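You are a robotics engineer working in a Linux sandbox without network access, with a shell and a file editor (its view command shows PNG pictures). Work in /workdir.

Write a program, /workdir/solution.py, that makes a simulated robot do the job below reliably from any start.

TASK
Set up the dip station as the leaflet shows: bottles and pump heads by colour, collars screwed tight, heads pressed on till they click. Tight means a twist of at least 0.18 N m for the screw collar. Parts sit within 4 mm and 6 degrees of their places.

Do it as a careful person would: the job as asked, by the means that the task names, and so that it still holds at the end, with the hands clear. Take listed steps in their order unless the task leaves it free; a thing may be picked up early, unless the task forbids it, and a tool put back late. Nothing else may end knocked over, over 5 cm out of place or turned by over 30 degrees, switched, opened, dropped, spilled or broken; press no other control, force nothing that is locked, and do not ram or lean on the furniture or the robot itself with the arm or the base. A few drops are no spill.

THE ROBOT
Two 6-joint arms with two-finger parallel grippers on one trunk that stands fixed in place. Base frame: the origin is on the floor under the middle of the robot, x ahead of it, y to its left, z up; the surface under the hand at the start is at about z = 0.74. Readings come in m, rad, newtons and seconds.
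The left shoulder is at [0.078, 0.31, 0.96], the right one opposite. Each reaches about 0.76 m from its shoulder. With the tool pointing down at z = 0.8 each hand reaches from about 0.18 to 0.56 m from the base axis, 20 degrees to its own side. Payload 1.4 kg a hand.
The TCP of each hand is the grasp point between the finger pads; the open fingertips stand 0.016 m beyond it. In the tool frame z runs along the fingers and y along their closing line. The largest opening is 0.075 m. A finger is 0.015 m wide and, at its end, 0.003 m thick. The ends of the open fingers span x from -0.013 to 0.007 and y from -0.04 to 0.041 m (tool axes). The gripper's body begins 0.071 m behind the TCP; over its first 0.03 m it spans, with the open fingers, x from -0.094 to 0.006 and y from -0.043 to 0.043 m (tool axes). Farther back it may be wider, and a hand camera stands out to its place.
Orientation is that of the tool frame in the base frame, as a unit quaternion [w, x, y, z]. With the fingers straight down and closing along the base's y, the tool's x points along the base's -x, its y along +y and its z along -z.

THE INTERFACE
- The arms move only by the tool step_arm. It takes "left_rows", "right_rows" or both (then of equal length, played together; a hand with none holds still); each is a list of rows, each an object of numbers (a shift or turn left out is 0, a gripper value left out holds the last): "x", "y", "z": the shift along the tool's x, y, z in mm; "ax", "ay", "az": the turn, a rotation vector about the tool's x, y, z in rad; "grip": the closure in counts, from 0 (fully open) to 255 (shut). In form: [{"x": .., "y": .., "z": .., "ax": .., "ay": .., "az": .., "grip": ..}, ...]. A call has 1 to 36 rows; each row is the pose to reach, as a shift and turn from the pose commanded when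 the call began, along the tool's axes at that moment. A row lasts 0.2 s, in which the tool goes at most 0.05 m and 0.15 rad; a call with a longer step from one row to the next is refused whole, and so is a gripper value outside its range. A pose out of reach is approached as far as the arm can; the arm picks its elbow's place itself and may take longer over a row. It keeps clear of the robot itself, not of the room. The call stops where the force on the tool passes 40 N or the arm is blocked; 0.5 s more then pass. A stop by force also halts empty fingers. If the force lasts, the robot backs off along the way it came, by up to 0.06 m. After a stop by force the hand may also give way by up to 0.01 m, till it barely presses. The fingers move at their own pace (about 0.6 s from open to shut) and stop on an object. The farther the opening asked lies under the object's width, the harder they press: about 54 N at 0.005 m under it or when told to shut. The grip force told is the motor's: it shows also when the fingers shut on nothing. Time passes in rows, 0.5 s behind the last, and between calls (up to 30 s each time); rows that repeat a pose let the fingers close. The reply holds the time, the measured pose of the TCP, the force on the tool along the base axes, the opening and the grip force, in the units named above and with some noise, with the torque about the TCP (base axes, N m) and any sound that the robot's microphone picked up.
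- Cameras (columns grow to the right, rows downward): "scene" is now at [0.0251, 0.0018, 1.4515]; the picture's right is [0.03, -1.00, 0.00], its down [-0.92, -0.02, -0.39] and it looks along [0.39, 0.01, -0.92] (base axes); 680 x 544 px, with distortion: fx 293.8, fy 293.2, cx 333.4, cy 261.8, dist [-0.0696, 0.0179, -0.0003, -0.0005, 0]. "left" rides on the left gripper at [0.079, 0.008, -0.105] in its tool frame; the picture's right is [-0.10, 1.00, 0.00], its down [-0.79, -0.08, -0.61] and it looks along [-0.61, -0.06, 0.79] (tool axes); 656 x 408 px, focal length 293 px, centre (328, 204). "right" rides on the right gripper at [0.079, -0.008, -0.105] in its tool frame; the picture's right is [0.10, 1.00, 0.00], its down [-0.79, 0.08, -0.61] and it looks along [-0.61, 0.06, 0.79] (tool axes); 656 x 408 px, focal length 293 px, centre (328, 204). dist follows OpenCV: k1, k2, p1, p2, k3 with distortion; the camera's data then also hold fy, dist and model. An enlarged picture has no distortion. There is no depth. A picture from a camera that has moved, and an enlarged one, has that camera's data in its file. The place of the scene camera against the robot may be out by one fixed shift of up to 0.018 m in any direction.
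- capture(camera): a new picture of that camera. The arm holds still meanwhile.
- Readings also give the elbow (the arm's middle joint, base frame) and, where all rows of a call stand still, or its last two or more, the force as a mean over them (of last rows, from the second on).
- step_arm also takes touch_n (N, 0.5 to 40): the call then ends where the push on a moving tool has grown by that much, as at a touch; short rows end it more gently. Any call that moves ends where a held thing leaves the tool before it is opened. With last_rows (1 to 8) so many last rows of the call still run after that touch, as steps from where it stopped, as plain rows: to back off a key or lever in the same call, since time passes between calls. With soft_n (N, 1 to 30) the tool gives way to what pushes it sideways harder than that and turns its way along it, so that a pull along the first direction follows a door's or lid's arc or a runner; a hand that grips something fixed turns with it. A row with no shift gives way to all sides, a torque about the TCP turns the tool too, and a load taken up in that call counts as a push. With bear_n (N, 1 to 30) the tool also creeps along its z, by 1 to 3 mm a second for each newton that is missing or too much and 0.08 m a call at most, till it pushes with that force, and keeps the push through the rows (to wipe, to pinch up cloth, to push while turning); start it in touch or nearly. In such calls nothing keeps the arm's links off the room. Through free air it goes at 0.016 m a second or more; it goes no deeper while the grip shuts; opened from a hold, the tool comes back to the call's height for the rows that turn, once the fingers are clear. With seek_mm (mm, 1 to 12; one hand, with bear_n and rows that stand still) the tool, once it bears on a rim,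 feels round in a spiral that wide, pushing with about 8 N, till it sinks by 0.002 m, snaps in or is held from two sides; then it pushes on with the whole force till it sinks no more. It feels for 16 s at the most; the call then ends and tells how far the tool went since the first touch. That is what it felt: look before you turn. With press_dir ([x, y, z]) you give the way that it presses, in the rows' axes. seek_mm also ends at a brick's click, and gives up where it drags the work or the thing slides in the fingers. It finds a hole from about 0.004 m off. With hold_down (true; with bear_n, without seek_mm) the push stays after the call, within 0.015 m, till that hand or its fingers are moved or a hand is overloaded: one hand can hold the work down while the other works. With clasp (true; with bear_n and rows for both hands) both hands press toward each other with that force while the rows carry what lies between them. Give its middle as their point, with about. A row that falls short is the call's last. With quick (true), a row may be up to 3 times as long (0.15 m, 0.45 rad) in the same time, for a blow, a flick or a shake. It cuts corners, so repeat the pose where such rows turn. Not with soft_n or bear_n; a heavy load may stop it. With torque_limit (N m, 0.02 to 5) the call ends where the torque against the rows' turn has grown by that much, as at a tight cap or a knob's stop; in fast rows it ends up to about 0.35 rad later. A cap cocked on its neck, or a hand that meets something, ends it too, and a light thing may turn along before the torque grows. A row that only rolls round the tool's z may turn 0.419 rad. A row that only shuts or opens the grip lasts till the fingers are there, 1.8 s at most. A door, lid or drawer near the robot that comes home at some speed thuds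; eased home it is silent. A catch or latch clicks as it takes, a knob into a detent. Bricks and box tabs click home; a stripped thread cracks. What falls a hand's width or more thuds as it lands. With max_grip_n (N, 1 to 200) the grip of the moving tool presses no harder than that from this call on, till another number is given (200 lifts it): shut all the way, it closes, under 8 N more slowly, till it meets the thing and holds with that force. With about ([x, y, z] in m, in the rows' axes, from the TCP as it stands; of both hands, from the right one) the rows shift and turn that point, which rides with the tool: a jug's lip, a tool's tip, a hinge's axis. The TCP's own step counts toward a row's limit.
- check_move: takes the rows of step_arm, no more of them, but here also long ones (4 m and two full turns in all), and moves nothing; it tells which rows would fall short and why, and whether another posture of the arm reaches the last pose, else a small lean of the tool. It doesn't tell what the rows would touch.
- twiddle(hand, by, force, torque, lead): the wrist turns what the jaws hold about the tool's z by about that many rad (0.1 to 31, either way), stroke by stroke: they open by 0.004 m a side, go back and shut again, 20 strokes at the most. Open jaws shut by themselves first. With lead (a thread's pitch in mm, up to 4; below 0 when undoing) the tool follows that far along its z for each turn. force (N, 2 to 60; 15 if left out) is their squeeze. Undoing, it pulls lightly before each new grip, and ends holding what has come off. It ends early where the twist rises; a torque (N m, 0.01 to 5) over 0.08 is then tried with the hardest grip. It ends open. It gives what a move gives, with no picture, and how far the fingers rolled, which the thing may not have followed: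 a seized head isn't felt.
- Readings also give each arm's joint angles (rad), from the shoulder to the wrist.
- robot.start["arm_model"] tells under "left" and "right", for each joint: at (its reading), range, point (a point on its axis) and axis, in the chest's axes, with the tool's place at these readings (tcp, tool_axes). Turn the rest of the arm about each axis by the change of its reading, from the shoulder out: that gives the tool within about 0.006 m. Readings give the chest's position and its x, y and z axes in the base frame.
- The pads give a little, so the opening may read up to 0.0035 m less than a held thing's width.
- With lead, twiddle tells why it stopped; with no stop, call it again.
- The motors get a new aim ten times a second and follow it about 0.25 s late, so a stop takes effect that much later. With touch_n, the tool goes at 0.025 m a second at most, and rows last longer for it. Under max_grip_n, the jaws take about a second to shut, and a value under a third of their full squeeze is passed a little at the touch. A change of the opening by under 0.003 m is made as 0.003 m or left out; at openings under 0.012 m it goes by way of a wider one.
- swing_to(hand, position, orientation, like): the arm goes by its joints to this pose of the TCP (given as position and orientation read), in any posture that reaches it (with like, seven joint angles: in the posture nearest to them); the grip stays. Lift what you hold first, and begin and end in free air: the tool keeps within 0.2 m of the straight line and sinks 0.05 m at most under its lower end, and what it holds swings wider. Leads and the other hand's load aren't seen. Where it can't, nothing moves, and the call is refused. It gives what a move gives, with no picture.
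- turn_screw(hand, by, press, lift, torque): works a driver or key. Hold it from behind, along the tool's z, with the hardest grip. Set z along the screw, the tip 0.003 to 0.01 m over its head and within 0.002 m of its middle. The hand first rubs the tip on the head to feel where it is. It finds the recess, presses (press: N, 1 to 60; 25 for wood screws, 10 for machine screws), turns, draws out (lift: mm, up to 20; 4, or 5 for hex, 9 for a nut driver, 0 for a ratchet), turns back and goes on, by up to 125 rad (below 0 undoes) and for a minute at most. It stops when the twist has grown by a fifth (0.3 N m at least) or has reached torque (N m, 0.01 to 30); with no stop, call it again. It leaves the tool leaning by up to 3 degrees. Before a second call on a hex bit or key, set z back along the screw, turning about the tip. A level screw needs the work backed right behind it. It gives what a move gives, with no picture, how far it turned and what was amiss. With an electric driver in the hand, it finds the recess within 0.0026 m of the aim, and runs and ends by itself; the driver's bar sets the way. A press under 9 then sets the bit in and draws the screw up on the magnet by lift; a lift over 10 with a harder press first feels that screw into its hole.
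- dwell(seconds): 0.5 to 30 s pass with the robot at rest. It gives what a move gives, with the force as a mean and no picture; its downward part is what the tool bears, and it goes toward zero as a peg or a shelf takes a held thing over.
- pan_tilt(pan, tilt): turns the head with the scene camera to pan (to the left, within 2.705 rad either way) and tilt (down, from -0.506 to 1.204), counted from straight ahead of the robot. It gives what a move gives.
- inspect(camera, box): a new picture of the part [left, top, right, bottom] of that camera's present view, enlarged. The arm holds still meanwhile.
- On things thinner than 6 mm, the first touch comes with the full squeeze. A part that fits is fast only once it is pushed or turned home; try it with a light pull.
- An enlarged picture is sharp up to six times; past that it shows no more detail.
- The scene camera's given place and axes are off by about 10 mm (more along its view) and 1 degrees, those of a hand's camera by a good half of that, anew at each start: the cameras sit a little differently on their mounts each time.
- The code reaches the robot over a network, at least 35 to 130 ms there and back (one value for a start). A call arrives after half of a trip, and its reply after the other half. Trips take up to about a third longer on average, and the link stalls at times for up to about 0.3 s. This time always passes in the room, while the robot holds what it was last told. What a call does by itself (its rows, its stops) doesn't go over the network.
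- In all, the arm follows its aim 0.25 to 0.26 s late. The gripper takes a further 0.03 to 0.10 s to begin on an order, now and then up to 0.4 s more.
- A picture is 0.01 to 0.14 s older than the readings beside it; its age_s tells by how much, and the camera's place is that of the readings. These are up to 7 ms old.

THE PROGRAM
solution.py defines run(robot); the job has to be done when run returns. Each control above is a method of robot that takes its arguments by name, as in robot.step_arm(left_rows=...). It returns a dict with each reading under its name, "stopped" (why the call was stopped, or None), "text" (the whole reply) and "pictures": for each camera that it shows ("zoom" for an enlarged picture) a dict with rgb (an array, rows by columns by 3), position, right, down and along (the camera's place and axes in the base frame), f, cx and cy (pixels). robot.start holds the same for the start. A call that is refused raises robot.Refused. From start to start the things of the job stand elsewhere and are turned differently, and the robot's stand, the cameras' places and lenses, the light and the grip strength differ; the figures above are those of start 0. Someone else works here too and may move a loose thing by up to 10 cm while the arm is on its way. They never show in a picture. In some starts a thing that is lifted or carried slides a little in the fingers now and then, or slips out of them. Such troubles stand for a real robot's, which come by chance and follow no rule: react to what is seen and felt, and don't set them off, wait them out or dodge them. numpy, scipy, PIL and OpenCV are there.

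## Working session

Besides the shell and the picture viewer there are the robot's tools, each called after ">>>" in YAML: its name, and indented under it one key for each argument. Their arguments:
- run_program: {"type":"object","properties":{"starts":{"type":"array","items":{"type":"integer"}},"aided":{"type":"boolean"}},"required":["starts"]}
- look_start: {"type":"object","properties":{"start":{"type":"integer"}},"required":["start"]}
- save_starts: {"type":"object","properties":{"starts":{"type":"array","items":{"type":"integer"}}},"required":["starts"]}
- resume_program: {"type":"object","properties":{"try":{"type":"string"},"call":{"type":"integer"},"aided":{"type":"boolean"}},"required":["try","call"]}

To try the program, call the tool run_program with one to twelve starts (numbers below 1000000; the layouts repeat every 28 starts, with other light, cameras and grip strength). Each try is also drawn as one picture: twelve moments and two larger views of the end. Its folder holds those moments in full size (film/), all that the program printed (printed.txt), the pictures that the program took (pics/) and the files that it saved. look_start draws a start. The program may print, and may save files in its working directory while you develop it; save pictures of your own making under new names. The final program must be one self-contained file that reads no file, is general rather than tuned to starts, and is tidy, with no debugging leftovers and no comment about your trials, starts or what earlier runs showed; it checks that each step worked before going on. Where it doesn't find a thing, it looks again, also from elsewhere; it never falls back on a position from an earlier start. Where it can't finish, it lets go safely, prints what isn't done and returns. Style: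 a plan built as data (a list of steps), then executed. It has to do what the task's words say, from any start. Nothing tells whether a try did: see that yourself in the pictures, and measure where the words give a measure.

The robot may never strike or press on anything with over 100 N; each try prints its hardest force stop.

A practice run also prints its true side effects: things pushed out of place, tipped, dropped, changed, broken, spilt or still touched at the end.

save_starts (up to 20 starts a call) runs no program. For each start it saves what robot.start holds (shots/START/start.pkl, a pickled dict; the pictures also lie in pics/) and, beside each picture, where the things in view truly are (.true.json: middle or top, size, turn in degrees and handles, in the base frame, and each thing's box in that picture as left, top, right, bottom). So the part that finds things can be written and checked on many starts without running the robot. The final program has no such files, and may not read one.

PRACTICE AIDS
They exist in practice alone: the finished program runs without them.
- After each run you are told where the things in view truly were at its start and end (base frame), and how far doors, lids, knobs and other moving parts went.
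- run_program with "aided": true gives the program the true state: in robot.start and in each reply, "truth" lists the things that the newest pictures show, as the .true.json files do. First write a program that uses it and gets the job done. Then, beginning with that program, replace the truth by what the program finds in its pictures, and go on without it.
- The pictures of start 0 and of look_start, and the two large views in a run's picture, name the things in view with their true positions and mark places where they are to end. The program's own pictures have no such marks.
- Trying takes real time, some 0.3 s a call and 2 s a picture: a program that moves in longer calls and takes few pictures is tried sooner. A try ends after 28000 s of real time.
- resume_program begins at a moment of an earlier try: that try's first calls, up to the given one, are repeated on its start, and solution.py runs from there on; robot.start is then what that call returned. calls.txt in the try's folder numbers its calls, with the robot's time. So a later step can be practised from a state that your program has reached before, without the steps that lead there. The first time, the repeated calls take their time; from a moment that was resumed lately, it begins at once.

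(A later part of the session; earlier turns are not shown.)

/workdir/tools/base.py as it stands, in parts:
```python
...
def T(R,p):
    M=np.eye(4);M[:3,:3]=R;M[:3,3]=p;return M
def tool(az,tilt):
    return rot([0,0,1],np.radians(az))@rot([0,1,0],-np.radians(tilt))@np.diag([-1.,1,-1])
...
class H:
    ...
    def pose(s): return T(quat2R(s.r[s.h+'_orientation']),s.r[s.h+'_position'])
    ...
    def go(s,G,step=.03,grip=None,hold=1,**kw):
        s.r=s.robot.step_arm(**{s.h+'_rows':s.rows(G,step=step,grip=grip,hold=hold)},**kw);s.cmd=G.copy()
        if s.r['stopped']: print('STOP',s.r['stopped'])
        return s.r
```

View /workdir/view/a.png

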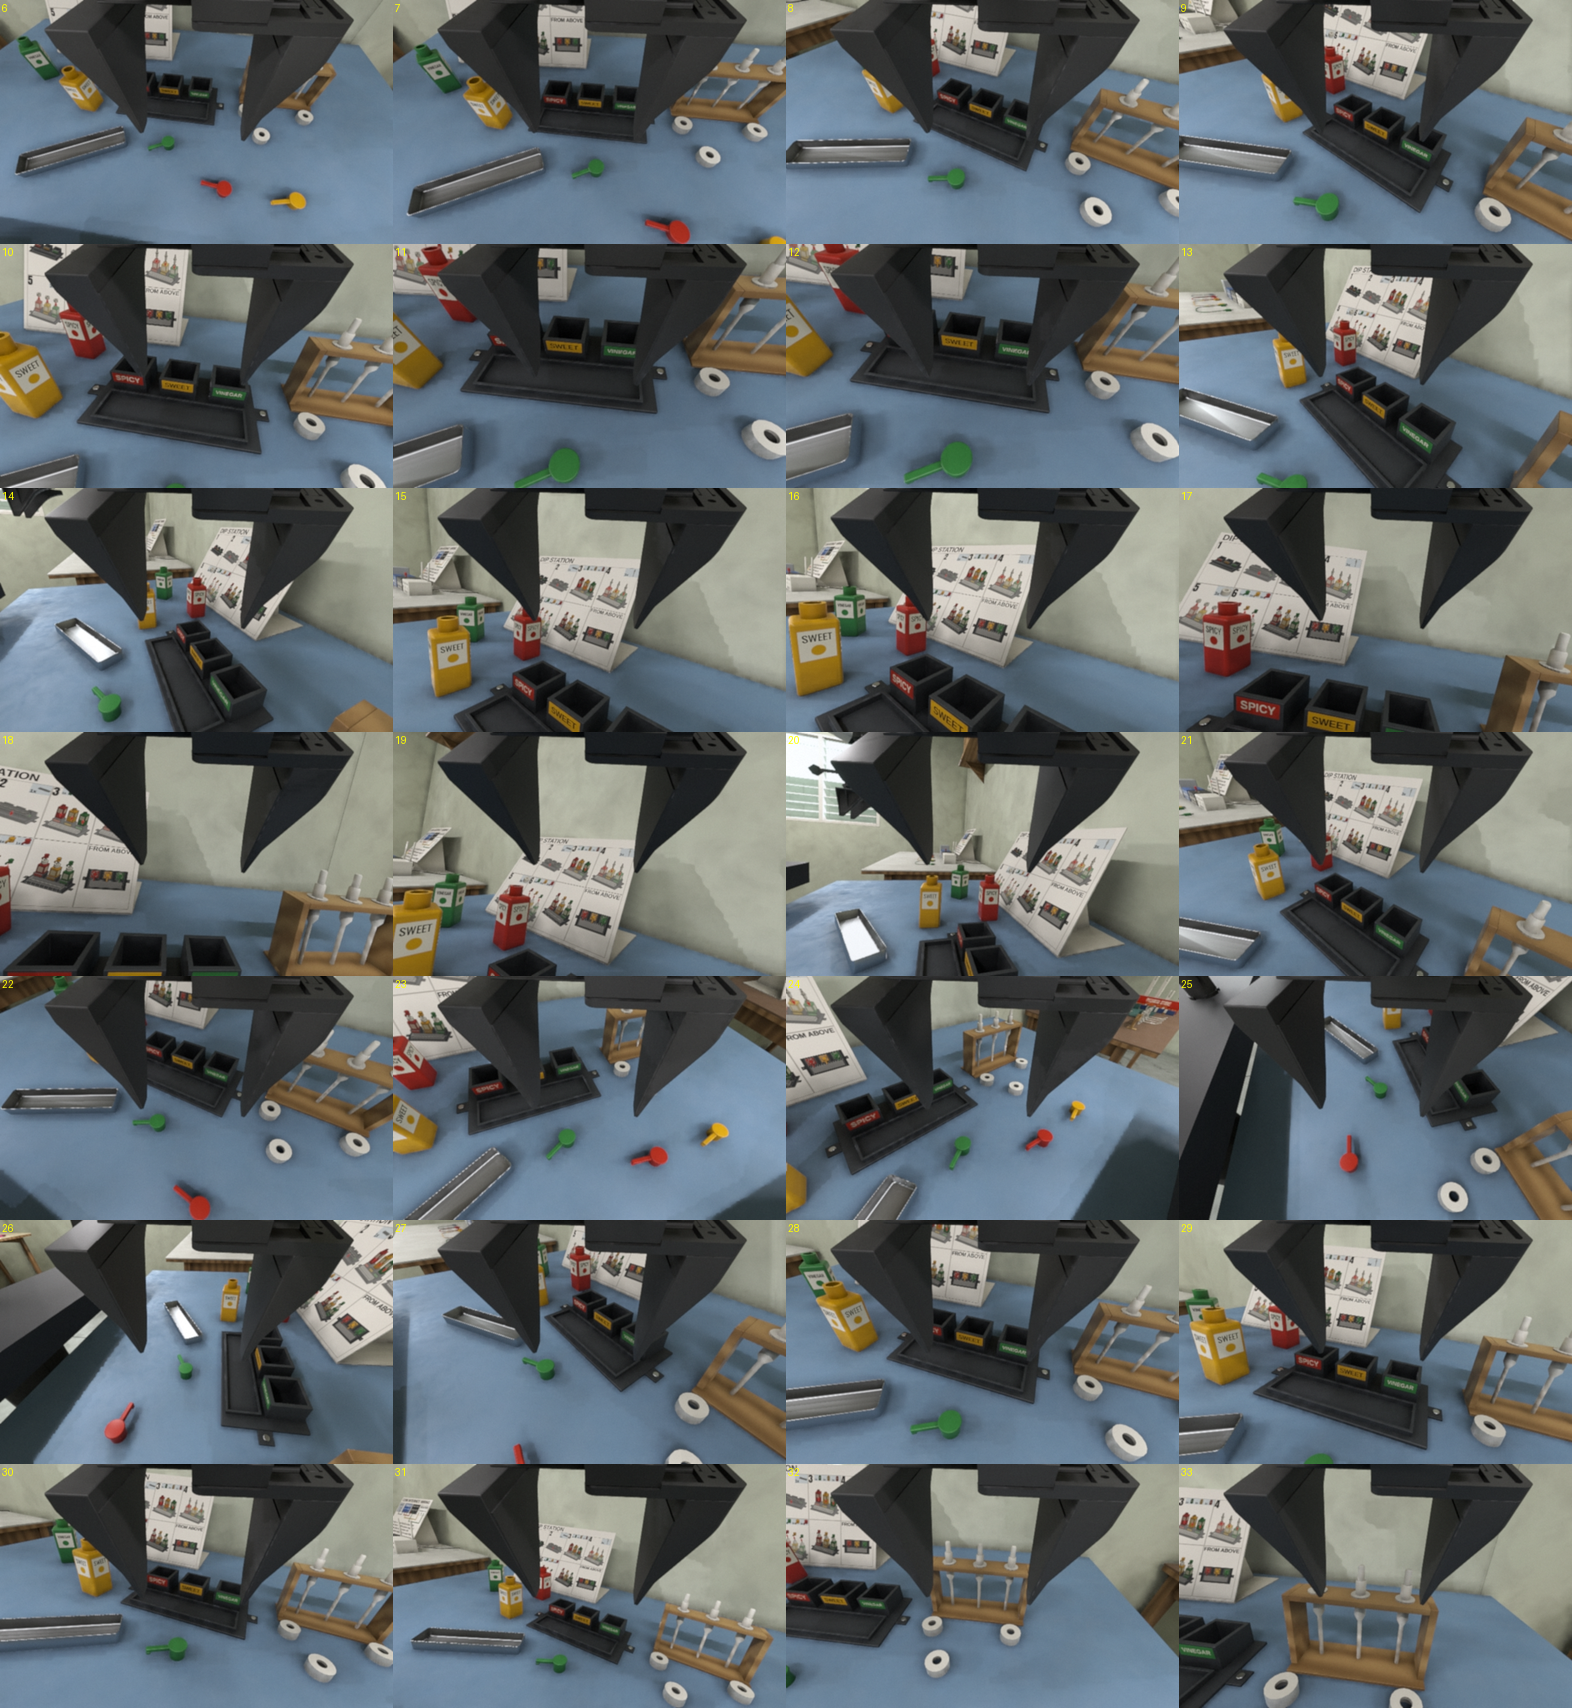

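View /workdir/view/b.png

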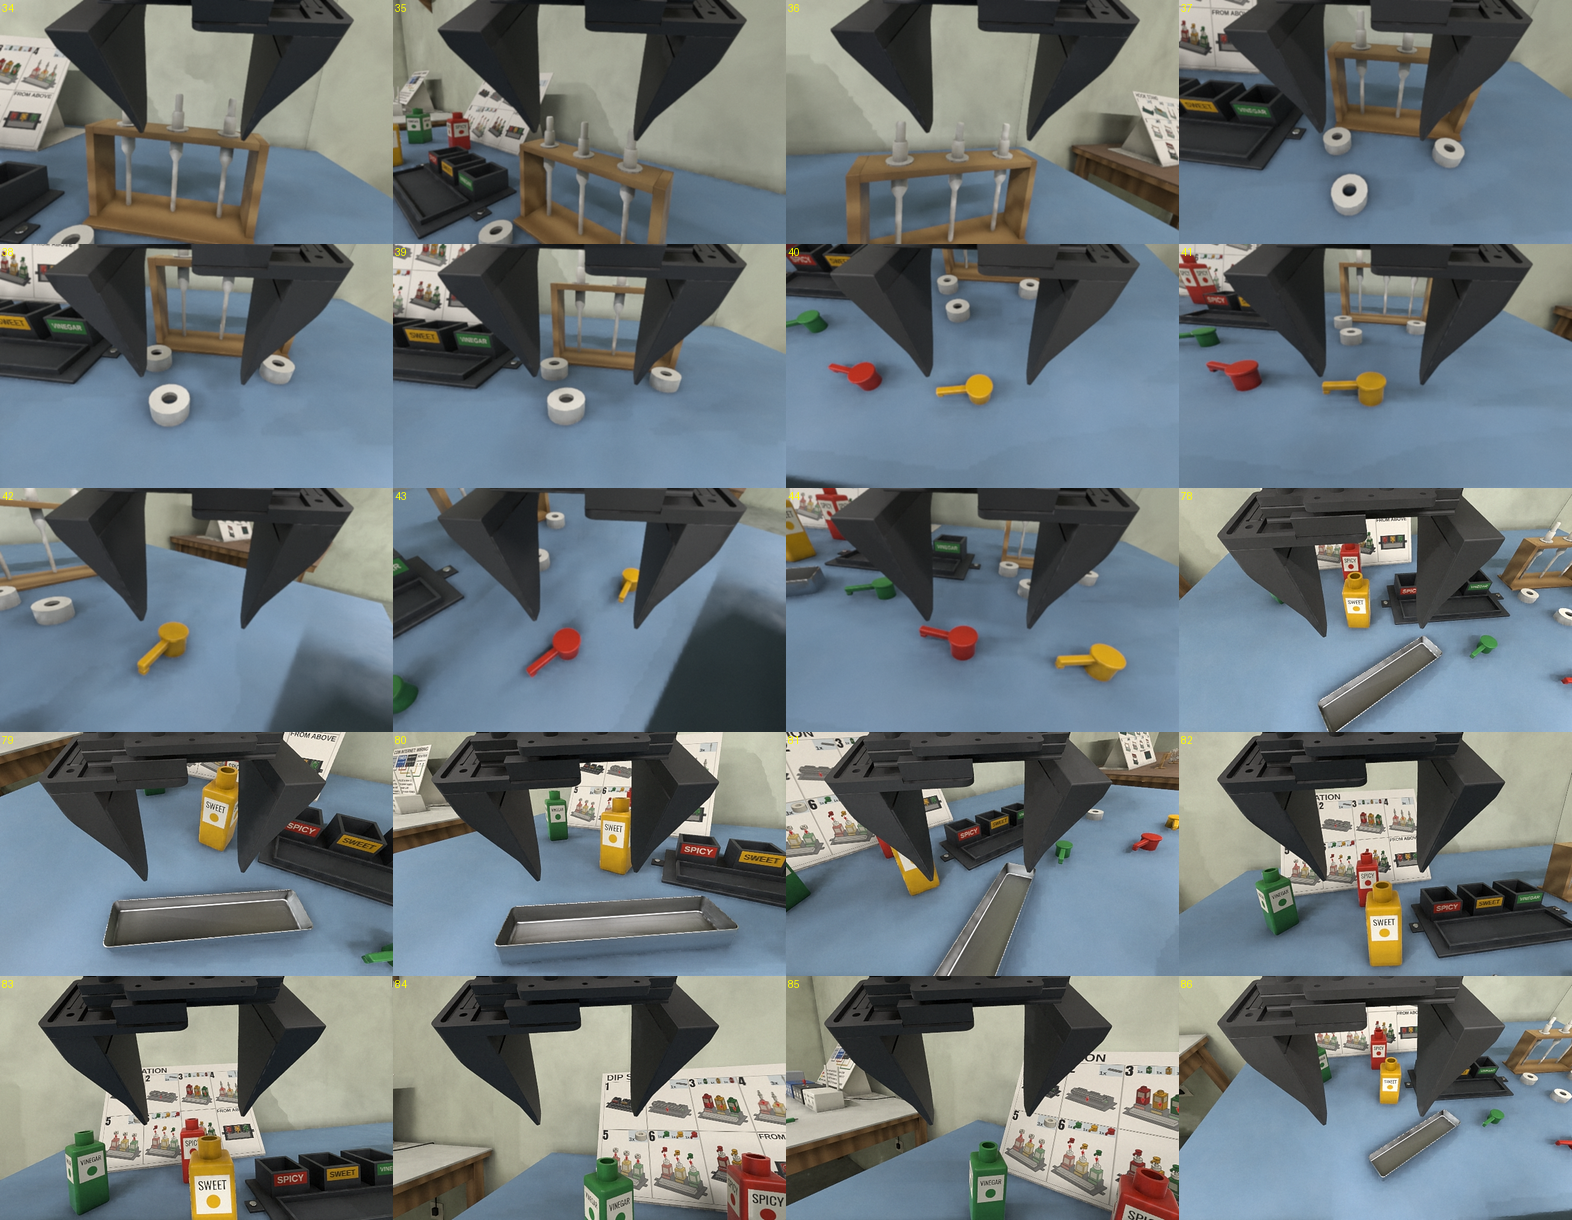

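```bash
cd /workdir; cat >> tools/base.py <<'E'
    def to(s,G,n=2,**kw):
        for i in range(n):
            s.cmd=s.pose();s.go(G,**kw)
        return s.r
E
cat > /tmp/body.py <<'E'
def run(robot):
    log=[]
    hs={h:H(robot,h) for h in('left','right')}
    def snap(h,tag,pt=None,size=None):
        r=robot.capture(camera=h);p=r['pictures'][h]
        rd={a:{k:v for k,v in hs[a].r.items() if k not in('pictures','text','truth','arm_model')} for a in hs}
        e=dict(tag=tag,hand=h,pic=p,read=rd);log.append(e)
        if pt is not None:
            d=np.array(pt)-p['position'];z=d@p['along'];u=p['cx']+p['f']*(d@p['right'])/z;v=p['cy']+p['f']*(d@p['down'])/z
            w=p['f']*size/z;w=min(w,200)
            u=np.clip(u,w*1.6,656-w*1.6);v=np.clip(v,w,408-w)
            e['zoom']=robot.inspect(camera=h,box=[int(u-w*1.6),int(v-w),int(u+w*1.6),int(v+w)])['pictures']['zoom']
    a=hs['right']
    a.to(T(tool(0,10),[.30,-.25,1.0]))
    for az,ti,x,y,z,pt,sz in[(0,35,.55,-.3,.95,(.628,-.3,.87),.06),(0,50,.59,-.3,.95,(.628,-.3,.87),.06),(0,50,.56,-.3,.89,(.628,-.3,.82),.09),(0,50,.55,-.3,.85,(.628,-.3,.80),.07),
        (0,20,.49,-.25,.81,(.484,-.251,.75),.035),(0,35,.45,-.25,.80,(.484,-.251,.75),.035),(0,0,.50,-.25,.83,(.484,-.251,.75),.035),
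        (0,0,.35,-.28,.83,(.335,-.285,.75),.04),(0,35,.31,-.28,.80,(.335,-.285,.75),.04),(-70,30,.33,-.24,.81,(.335,-.285,.75),.04),(0,10,.3,-.2,.95,None,None)]:
        a.to(T(tool(az,ti),[x,y,z]));snap('right','z',pt,sz)
    a=hs['left']
    for az,ti,x,y,z,pt,sz in[(0,0,.36,.2,1.0,None,None),(-20,30,.49,.22,.94,(.525,.213,.82),.07),(-20,40,.46,.22,.89,(.525,.213,.81),.08),(0,10,.5,.22,.95,(.525,.213,.84),.05),(30,20,.42,.23,.85,(.34,.24,.75),.05),(30,0,.42,.23,.85,(.34,.24,.75),.05),(0,10,.3,.3,1,None,None)]:
        a.to(T(tool(az,ti),[x,y,z]));snap('left','z',pt,sz)
    # look at each other's gripper
    hs['right'].to(T(tool(0,0),[.40,-.05,.95]))
    for az,ti,x,y,z in[(-90,45,.40,.13,.99),(-60,45,.30,.12,.98)]:
        hs['left'].to(T(tool(az,ti),[x,y,z]));snap('left','other',(.40,-.05,1.0),.12)
    pickle.dump(dict(log=log,start={k:v for k,v in robot.start.items() if k!='pictures'}),open('log.pkl','wb'))
E
cat tools/base.py /tmp/body.py > solution.py
```

```text
(no output)
```

>>> run_program:
  starts: [0]

```text
start 0: the program ran to its end; ended at 68 s after 81 calls; force stops 0; side effects: none; picture: runs/005_start0/film.png
truly, at the start (base frame, m): drip pan middle [0.38, 0.172, 0.752], turned -61.0 degrees; red dip bottle middle [0.68, 0.226, 0.801], turned -93.0 degrees; pump middle [0.628, -0.24, 0.826], turned -90.0 degrees; yellow dip bottle middle [0.525, 0.213, 0.801], turned -97.0 degrees; pump middle [0.628, -0.3, 0.826], turned -90.0 degrees; green dip bottle middle [0.627, 0.407, 0.801], turned -46.0 degrees; pump middle [0.628, -0.36, 0.826], turned -90.0 degrees; screw collar middle [0.56, -0.216, 0.749], turned -94.0 degrees; red pump head middle [0.343, -0.15, 0.752], turned 172.0 degrees; screw collar middle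 [0.484, -0.251, 0.749], turned -95.0 degrees; yellow pump head middle [0.335, -0.29, 0.752], turned -168.0 degrees; screw collar middle [0.56, -0.371, 0.749], turned -85.0 degrees; green pump head middle [0.42, -0.017, 0.752], turned -151.0 degrees
truly, at the end (base frame, m): drip pan middle [0.38, 0.172, 0.752], turned -61.0 degrees; red dip bottle middle [0.68, 0.226, 0.801], turned -93.0 degrees; pump middle [0.628, -0.24, 0.826], turned -90.0 degrees; yellow dip bottle middle [0.525, 0.213, 0.801], turned -97.0 degrees; pump middle [0.628, -0.3, 0.826], turned -90.0 degrees; green dip bottle middle [0.627, 0.407, 0.801], turned -46.0 degrees; pump middle [0.628, -0.36, 0.826], turned -90.0 degrees; screw collar middle [0.56, -0.216, 0.749], turned -94.0 degrees; red pump head middle [0.343, -0.15, 0.752], turned 172.0 degrees; screw collar middle [0.484, -0.251, 0.749], turned -95.0 degrees; yellow pump head middle [0.335, -0.29, 0.752], turned -168.0 degrees; screw collar middle [0.56, -0.371, 0.749], turned -85.0 degrees; green pump head middle [0.42, -0.017, 0.752], turned -151.0 degrees
```

```bash
cd /workdir; cat > /tmp/d.py <<'E'
import pickle
from PIL import Image,ImageDraw
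L=pickle.load(open('runs/005_start0/log.pkl','rb'))['log']
ids=[i for i,e in enumerate(L) if 'zoom' in e]
def sheet(ids,out,cols=3,sc=.8):
    w,hh=int(656*sc),int(408*sc)
    M=Image.new('RGB',(w*cols,hh*((len(ids)+cols-1)//cols)));d=ImageDraw.Draw(M)
    for k,i in enumerate(ids):
        M.paste(Image.fromarray(L[i]['zoom']['rgb']).rotate(180).resize((w,hh),Image.LANCZOS),(k%cols*w,k//cols*hh));d.text((k%cols*w+2,k//cols*hh+2),str(i),fill=(255,255,0))
    M.save(out)
sheet(ids,'view/a.png')
E
python3 /tmp/d.py
```

```text
(no output)
```

View /workdir/view/a.png

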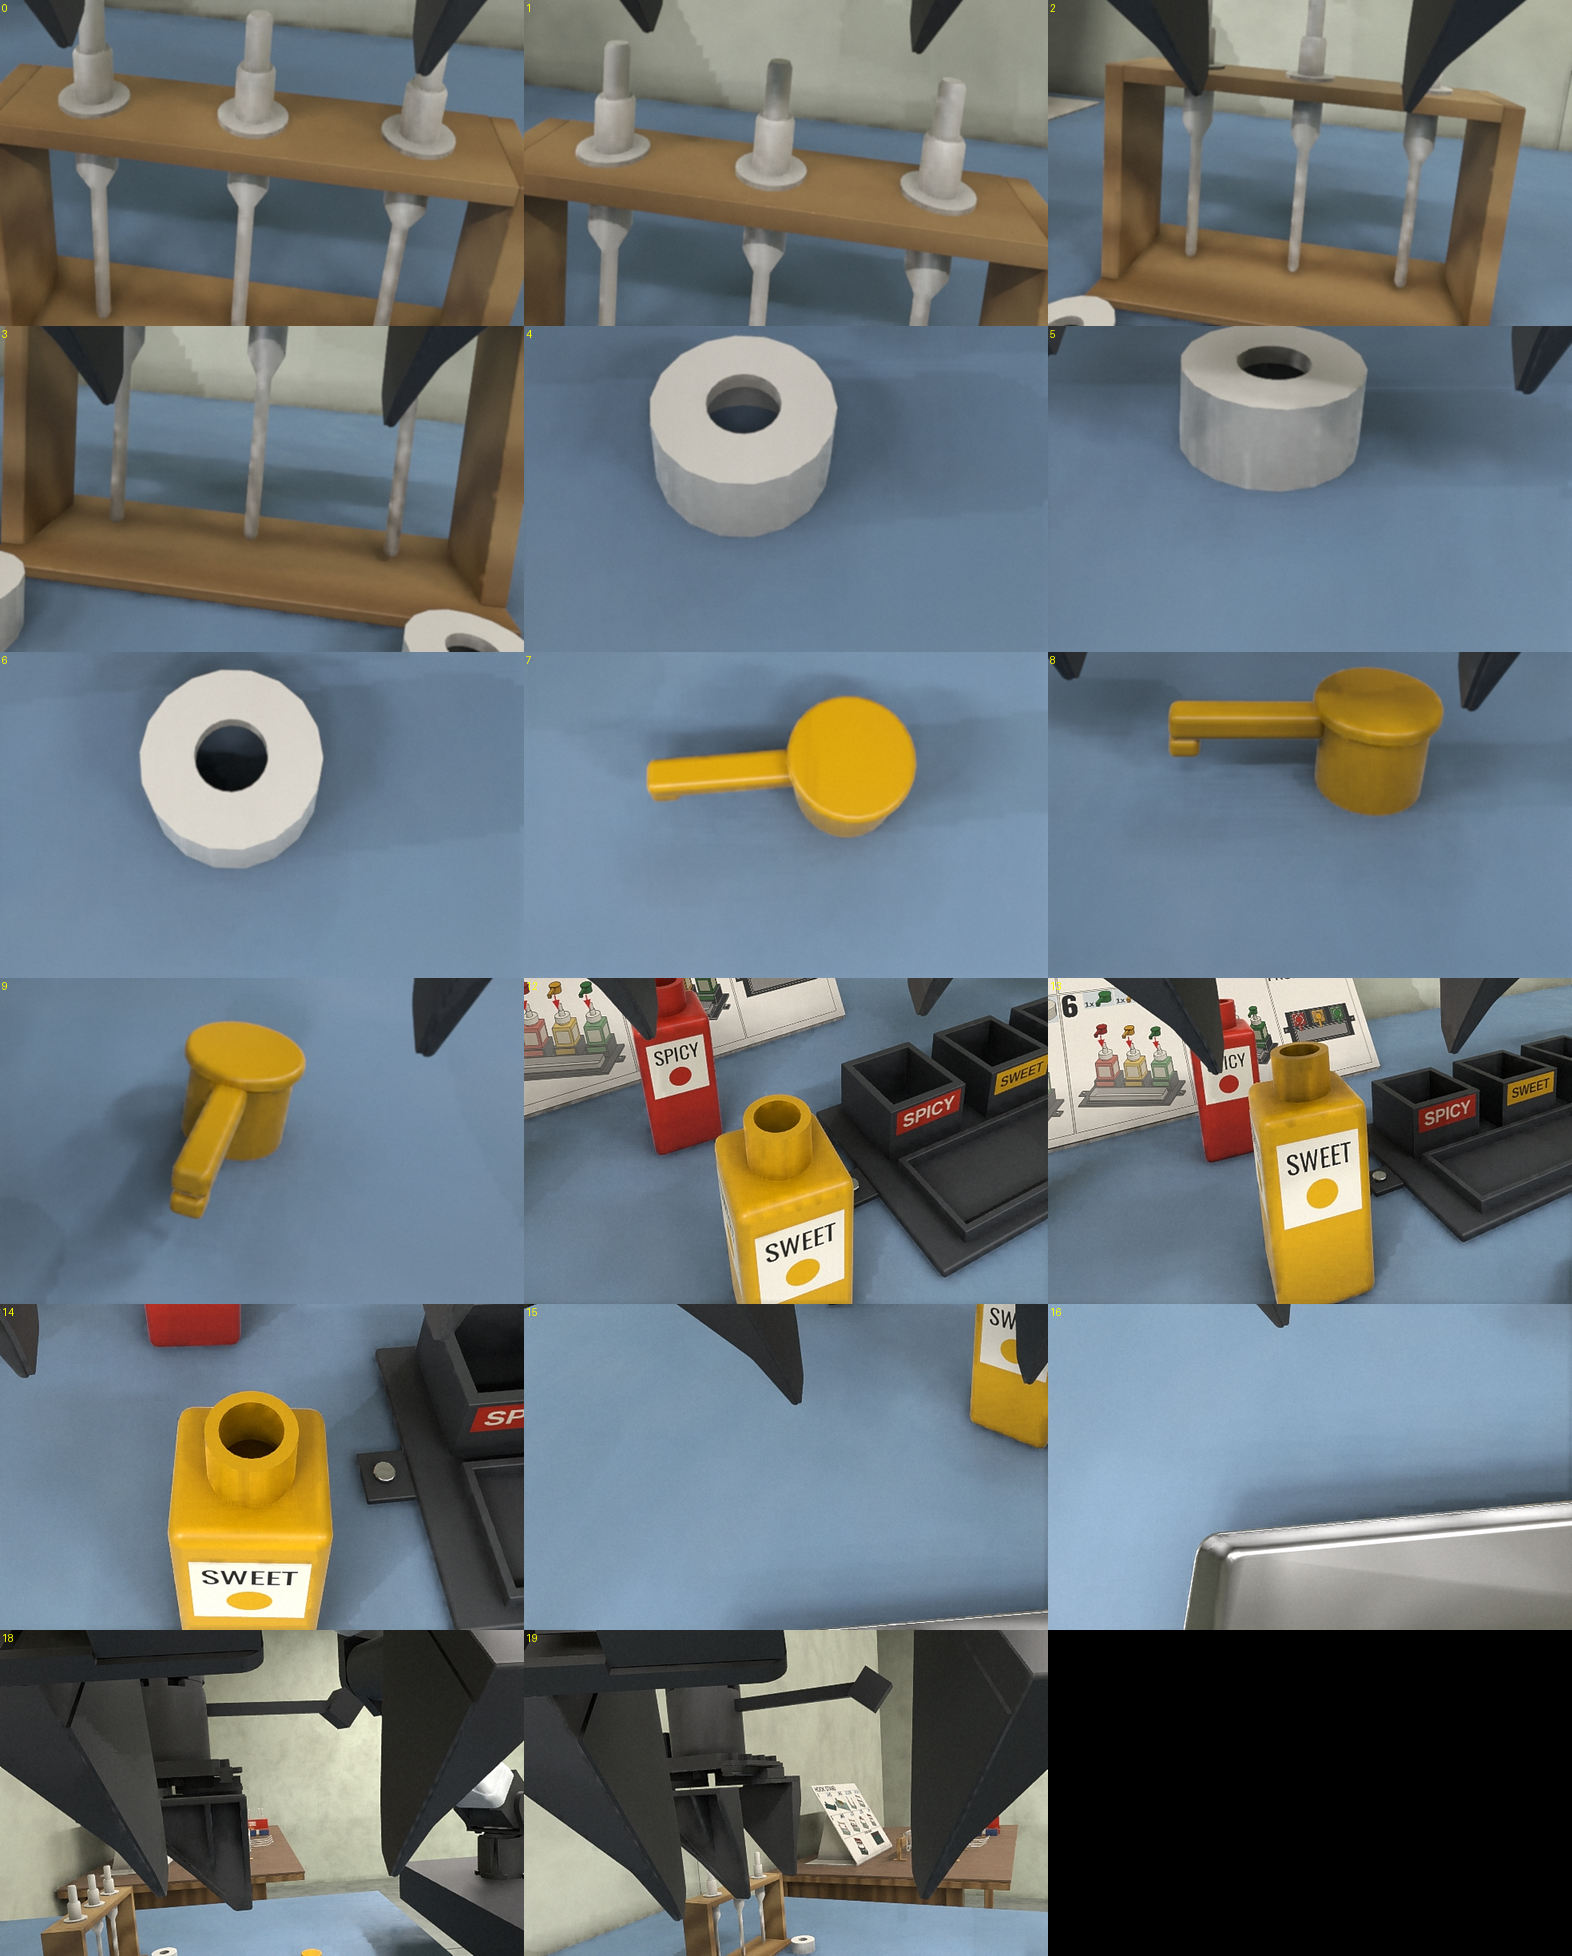

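```bash
cd /workdir; cat > /tmp/d.py <<'E'
import pickle,numpy as np,cv2
L=pickle.load(open('runs/004_start0/log.pkl','rb'))['log']
def grid(im,x0,y0,x1,y1,s=2,g=.55):
    a=(255*(im[y0:y1,x0:x1]/255.)**g).astype(np.uint8)
    a=cv2.resize(a,None,fx=s,fy=s,interpolation=cv2.INTER_CUBIC)
    for x in range((x0+19)//20*20,x1,20):
        cv2.line(a,(int((x-x0+.5)*s),0),(int((x-x0+.5)*s),6),(255,0,0));cv2.putText(a,str(x),(int((x-x0)*s)-10,16),0,.33,(255,0,0))
    for y in range((y0+19)//20*20,y1,20):
        cv2.line(a,(0,int((y-y0+.5)*s)),(6,int((y-y0+.5)*s)),(255,0,0));cv2.putText(a,str(y),(8,int((y-y0)*s)+4),0,.33,(255,0,0))
    return a
ims=[grid(L[i]['pic']['rgb'],60,140,620,408,2) for i in(78,48,50)]
print([(i,L[i]['read']['left']['left_opening']) for i in range(46,52)])
cv2.imwrite('view/a.png',np.vstack(ims)[...,::-1])
E
python3 /tmp/d.py
```

```text
[(46, 0.0751), (47, 0.0561), (48, 0.0371), (49, 0.019), (50, 0.0), (51, 0.0751)]
```

View /workdir/view/a.png

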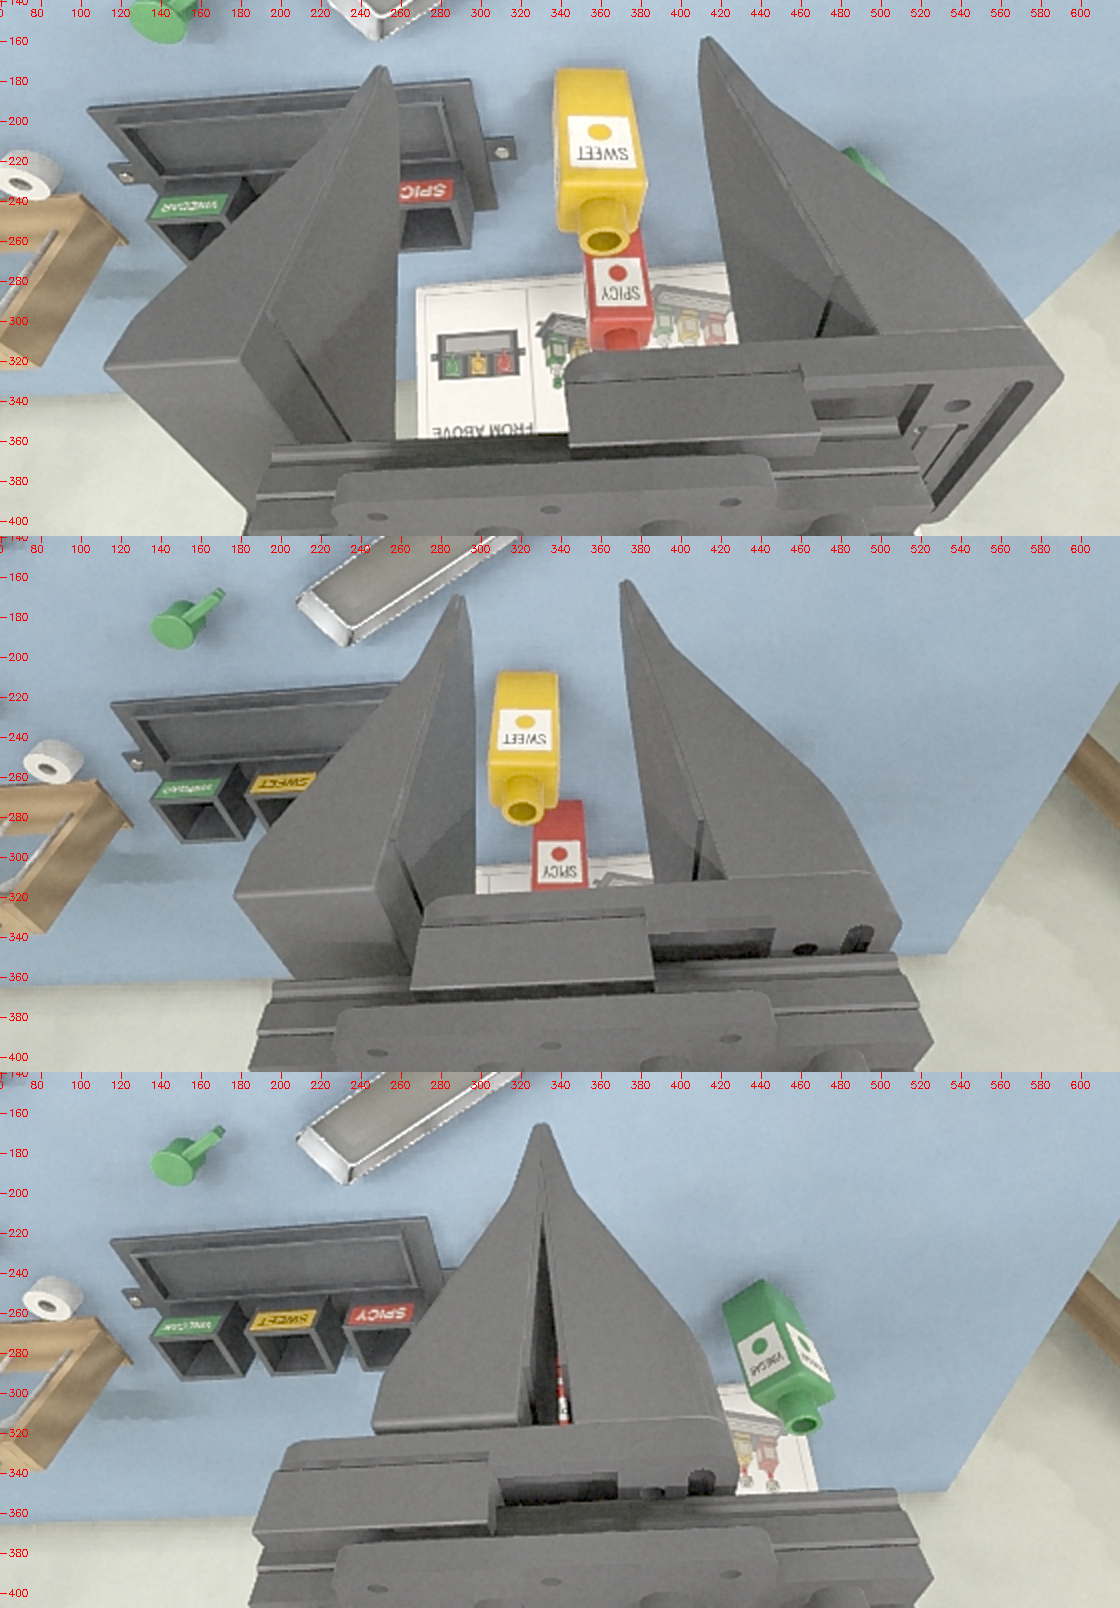

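```bash
mkdir -p /workdir/src; cd /workdir; cat > src/a_math.py <<'E'
import cv2
import numpy as np
from scipy.spatial import ConvexHull
from scipy.spatial.transform import Rotation

MM = 1e-3
DEG = np.pi / 180
UP = np.array([0., 0., 1.])


# ---------------------------------------------------------------- poses

def turn(vector):
    return Rotation.from_rotvec(np.asarray(vector, float)).as_matrix()


def turn_vector(matrix):
    return Rotation.from_matrix(matrix).as_rotvec()


def pose(position=(0, 0, 0), axes=None):
    out = np.eye(4)
    out[:3, 3] = position
    if axes is not None:
        out[:3, :3] = axes
    return out


def upright(position, yaw=0.):
    return pose(position, turn(UP * yaw))


def inverse(p):
    return pose(-p[:3, :3].T @ p[:3, 3], p[:3, :3].T)


def apply(p, points):
    return np.asarray(points) @ p[:3, :3].T + p[:3, 3]


def nudged(p, change):
    """A pose shifted by change[:3] and turned about its own origin by change[3:] (outer axes)."""
    return pose(p[:3, 3] + change[:3], turn(change[3:]) @ p[:3, :3])


def shifted(p, shift):
    return pose(p[:3, 3] + shift, p[:3, :3])


def difference(a, b):
    """The change that nudges b into a."""
    return np.r_[a[:3, 3] - b[:3, 3], turn_vector(a[:3, :3] @ b[:3, :3].T)]


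def tool_axes(heading, lean):
    """Fingers pointing down, leaning out by `lean` toward `heading`, closing along a level line."""
    return turn(UP * heading) @ turn([0, -lean, 0]) @ np.diag([-1., 1., -1.])


def yaw_of(p):
    return np.arctan2(p[1, 0] - p[0, 1], p[0, 0] + p[1, 1])


def tilt_of(p):
    return np.arccos(np.clip(p[2, 2], -1, 1))


def wrap(angle, period=2 * np.pi):
    return (angle + period / 2) % period - period / 2


def norm(v):
    return np.linalg.norm(v, axis=-1)


def unit(v):
    return v / np.maximum(norm(v), 1e-12)[..., None]
E
cat > src/b_solid.py <<'E'


# ---------------------------------------------------------------- shapes

PAINTS = ('any', 'table', 'black', 'red', 'yellow', 'green', 'white', 'wood', 'steel', 'finger', 'hole')


class Solid:
    """A convex piece of one paint, from its corner points in mm. Its edges are looked for unless mute."""

    def __init__(self, points, paint, mute=False):
        points = np.asarray(points, float) * MM
        hull = ConvexHull(points)
        self.points = points[hull.vertices]
        self.paint, self.mute = PAINTS.index(paint), mute
        _, first = np.unique(np.round(hull.equations * [1e4, 1e4, 1e4, 1e5]), axis=0, return_index=True)
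        self.planes = hull.equations[first]
        self.centre = (points.min(0) + points.max(0)) / 2
        self.radius = norm(points - self.centre).max()
        face = np.repeat(np.arange(len(hull.simplices)), 3)
        other = hull.neighbors.ravel()
        ends = np.stack([np.roll(hull.simplices, -k, 1).ravel() for k in (1, 2)], 1)
        left, right = hull.equations[face, :3], hull.equations[other, :3]
        keep = (face < other) & (np.sum(left * right, 1) < 1 - 1e-7)
        self.edges = np.hstack([points[ends[:, 0]], points[ends[:, 1]], left, right])[keep]


def box(x, y, z, paint, **options):
    return Solid([(a, b, c) for a in x for b in y for c in z], paint, **options)


def lathe(profile, paint, sides=24, at=(0, 0), **options):
    """A round piece from (radius, height) pairs."""
    angles = np.arange(sides) * 2 * np.pi / sides
    grow = 2 / (1 + np.cos(np.pi / sides))
    return Solid([(at[0] + grow * r * np.cos(a), at[1] + grow * r * np.sin(a), z)
                  for r, z in profile for a in angles], paint, **options)


def rounded_box(x, y, z, radius, paint, bevel=True, **options):
    """A box with round upright edges and, with bevel, round level ones too."""
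    steps = np.radians([0, 30, 60, 90])
    points = []
    for sx, cx in ((-1, x[0] + radius), (1, x[1] - radius)):
        for sy, cy in ((-1, y[0] + radius), (1, y[1] - radius)):
            for sz, cz in ((-1, z[0] + radius), (1, z[1] - radius)):
                rings = [(np.cos(b), np.sin(b)) for b in steps] if bevel else [(1, 1)]
                points += [(cx + sx * radius * r * np.cos(a), cy + sy * radius * r * np.sin(a), cz + sz * radius * h)
                           for r, h in rings for a in steps]
    return Solid(np.unique(np.round(points, 6), axis=0), paint, **options)


def walls(x, y, z, thickness, paint, **options):
    """Four walls whose outer faces span x and y."""
    return [box((x[0], x[0] + thickness), y, z, paint, **options), box((x[1] - thickness, x[1]), y, z, paint, **options),
            box(x, (y[0], y[0] + thickness), z, paint, **options), box(x, (y[1] - thickness, y[1]), z, paint, **options)]


class Frame:
    """A place, given in its parent's axes, and the solids that ride on it."""

    def __init__(self, name, solids=(), local=None, parent=None):
        self.name, self.solids, self.parent = name, list(solids), parent
        self.local = np.eye(4) if local is None else local

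    @property
    def world(self):
        return self.local if self.parent is None else self.parent.world @ self.local

    @property
    def position(self):
        return self.world[:3, 3]

    def chain(self):
        return [self] + (self.parent.chain() if self.parent else [])

    def hand_to(self, parent):
        world = self.world
        self.parent = parent
        self.local = world if parent is None else inverse(parent.world) @ world


def cast(frames, eye, rays):
    """What each unit ray from the eye meets first: distance, normal, paint, frame and solid numbers."""
    count = len(rays)
    distance, normal = np.full(count, np.inf), np.zeros((count, 3))
    paint, owner, piece = np.zeros(count, int), np.full(count, -1), np.full(count, -1)
    for i, frame in enumerate(frames):
        world = frame.world
        origin, local = apply(inverse(world), eye), rays @ world[:3, :3]
        for j, solid in enumerate(frame.solids):
            to_centre = solid.centre - origin
            gap = to_centre @ to_centre - solid.radius ** 2
            near = np.flatnonzero(local @ to_centre > np.sqrt(gap)) if gap > 0 else np.arange(count)
            if not len(near):
                continue
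            height = solid.planes[:, :3] @ origin + solid.planes[:, 3]
            slope = local[near] @ solid.planes[:, :3].T
            slope[np.abs(slope) < 1e-12] = 1e-12
            along = -height / slope
            entries = np.where(slope < 0, along, -np.inf)
            face = entries.argmax(1)
            enter = entries[np.arange(len(near)), face]
            hit = (enter > 0) & (enter <= np.where(slope > 0, along, np.inf).min(1)) & (enter < distance[near] - 1e-7)
            near = near[hit]
            distance[near], normal[near] = enter[hit], solid.planes[face[hit], :3] @ world[:3, :3].T
            paint[near], owner[near], piece[near] = solid.paint, i, j
    return distance, normal, paint, owner, piece
E
cat > /tmp/t.py <<'E'
import sys
exec(open('src/a_math.py').read())
c=np.array([.079,.008,-.105]);al=unit(np.array([-.609,-.06,.791]));ri=unit(np.array([-.098,.995,0]));do=np.cross(al,ri)
def tri(obs,sg):
    A=[];b=[]
    for (u,v),o in zip(obs,(.0751,.0371,0)):
        d=unit(ri*(u-328)/293+do*(v-204)/293+al);P=np.eye(3)-np.outer(d,d)
        A.append(P);b.append(P@(c-[0,sg*o/2,0]))
    return (np.linalg.lstsq(np.vstack(A),np.hstack(b),rcond=None)[0]*1000).round(1)
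for n,o in dict(tip=[(250,172),(289,169),(328,166)],outer=[(112,324),(177,319),(246,315)],inner=[(180,319),(247,315),(319,312)],kink=[(125,299),(185,296),(251,293)],k2=[(228,205),(268,203),(314,201)],ins=[(258,190),(295,188)]).items(): print(n,tri(o,-1))
for n,o in dict(tip=[(413,158),(372,162),(332,166)],k=[(445,190),(395,194),(348,199)],k2=[(541,261),(474,265),(410,268)],k3=[(575,303),(497,307),(423,312)],corner=[(591,327),(511,333),(428,340)],bar=[(342,322),(270,325),(200,329)],bar2=[(344,362),(265,367),(186,371)]).items(): print(n,tri(o,1))
def onp(u,v,y):
    d=ri*(u-328)/293+do*(v-204)/293+al;return ((c+d*(y-c[1])/d[1])*1000).round(1)
print([onp(u,v,-.0375) for u,v in((254,175),(258,190),(258,260),(258,358))],[onp(u,v,.0375) for u,v in((410,162),(409,178),(417,250),(428,312))])
E
python3 /tmp/t.py
```

```text
tip [ 9.1  1.1 15.4]
outer [ 10.2 -20.9 -61.5]
inner [ 10.8  -1.3 -61.8]
kink [ 11.  -20.8 -54.7]
k2 [ 5.3 -5.7 -5.4]
ins [-2.8  1.7 17. ]
tip [ 9.4  3.1 14.7]
k [  9.7   9.  -12.3]
k2 [  8.2  25.6 -47.7]
k3 [  8.7  25.7 -62.2]
corner [  9.   25.2 -69.2]
bar [  9.2 -32.8 -64. ]
bar2 [  8.8 -32.6 -74.1]
[array([  3.1, -37.5,  22.6]), array([ -5.8, -37.5,  21.9]), array([-28.1, -37.5,  -6.9]), array([-55.3, -37.5, -41.9])] [array([11.7, 37.5,  7.9]), array([ 3.8, 37.5,  7.3]), array([-18.7,  37.5, -15.9]), array([-30.6,  37.5, -38.6])]
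```

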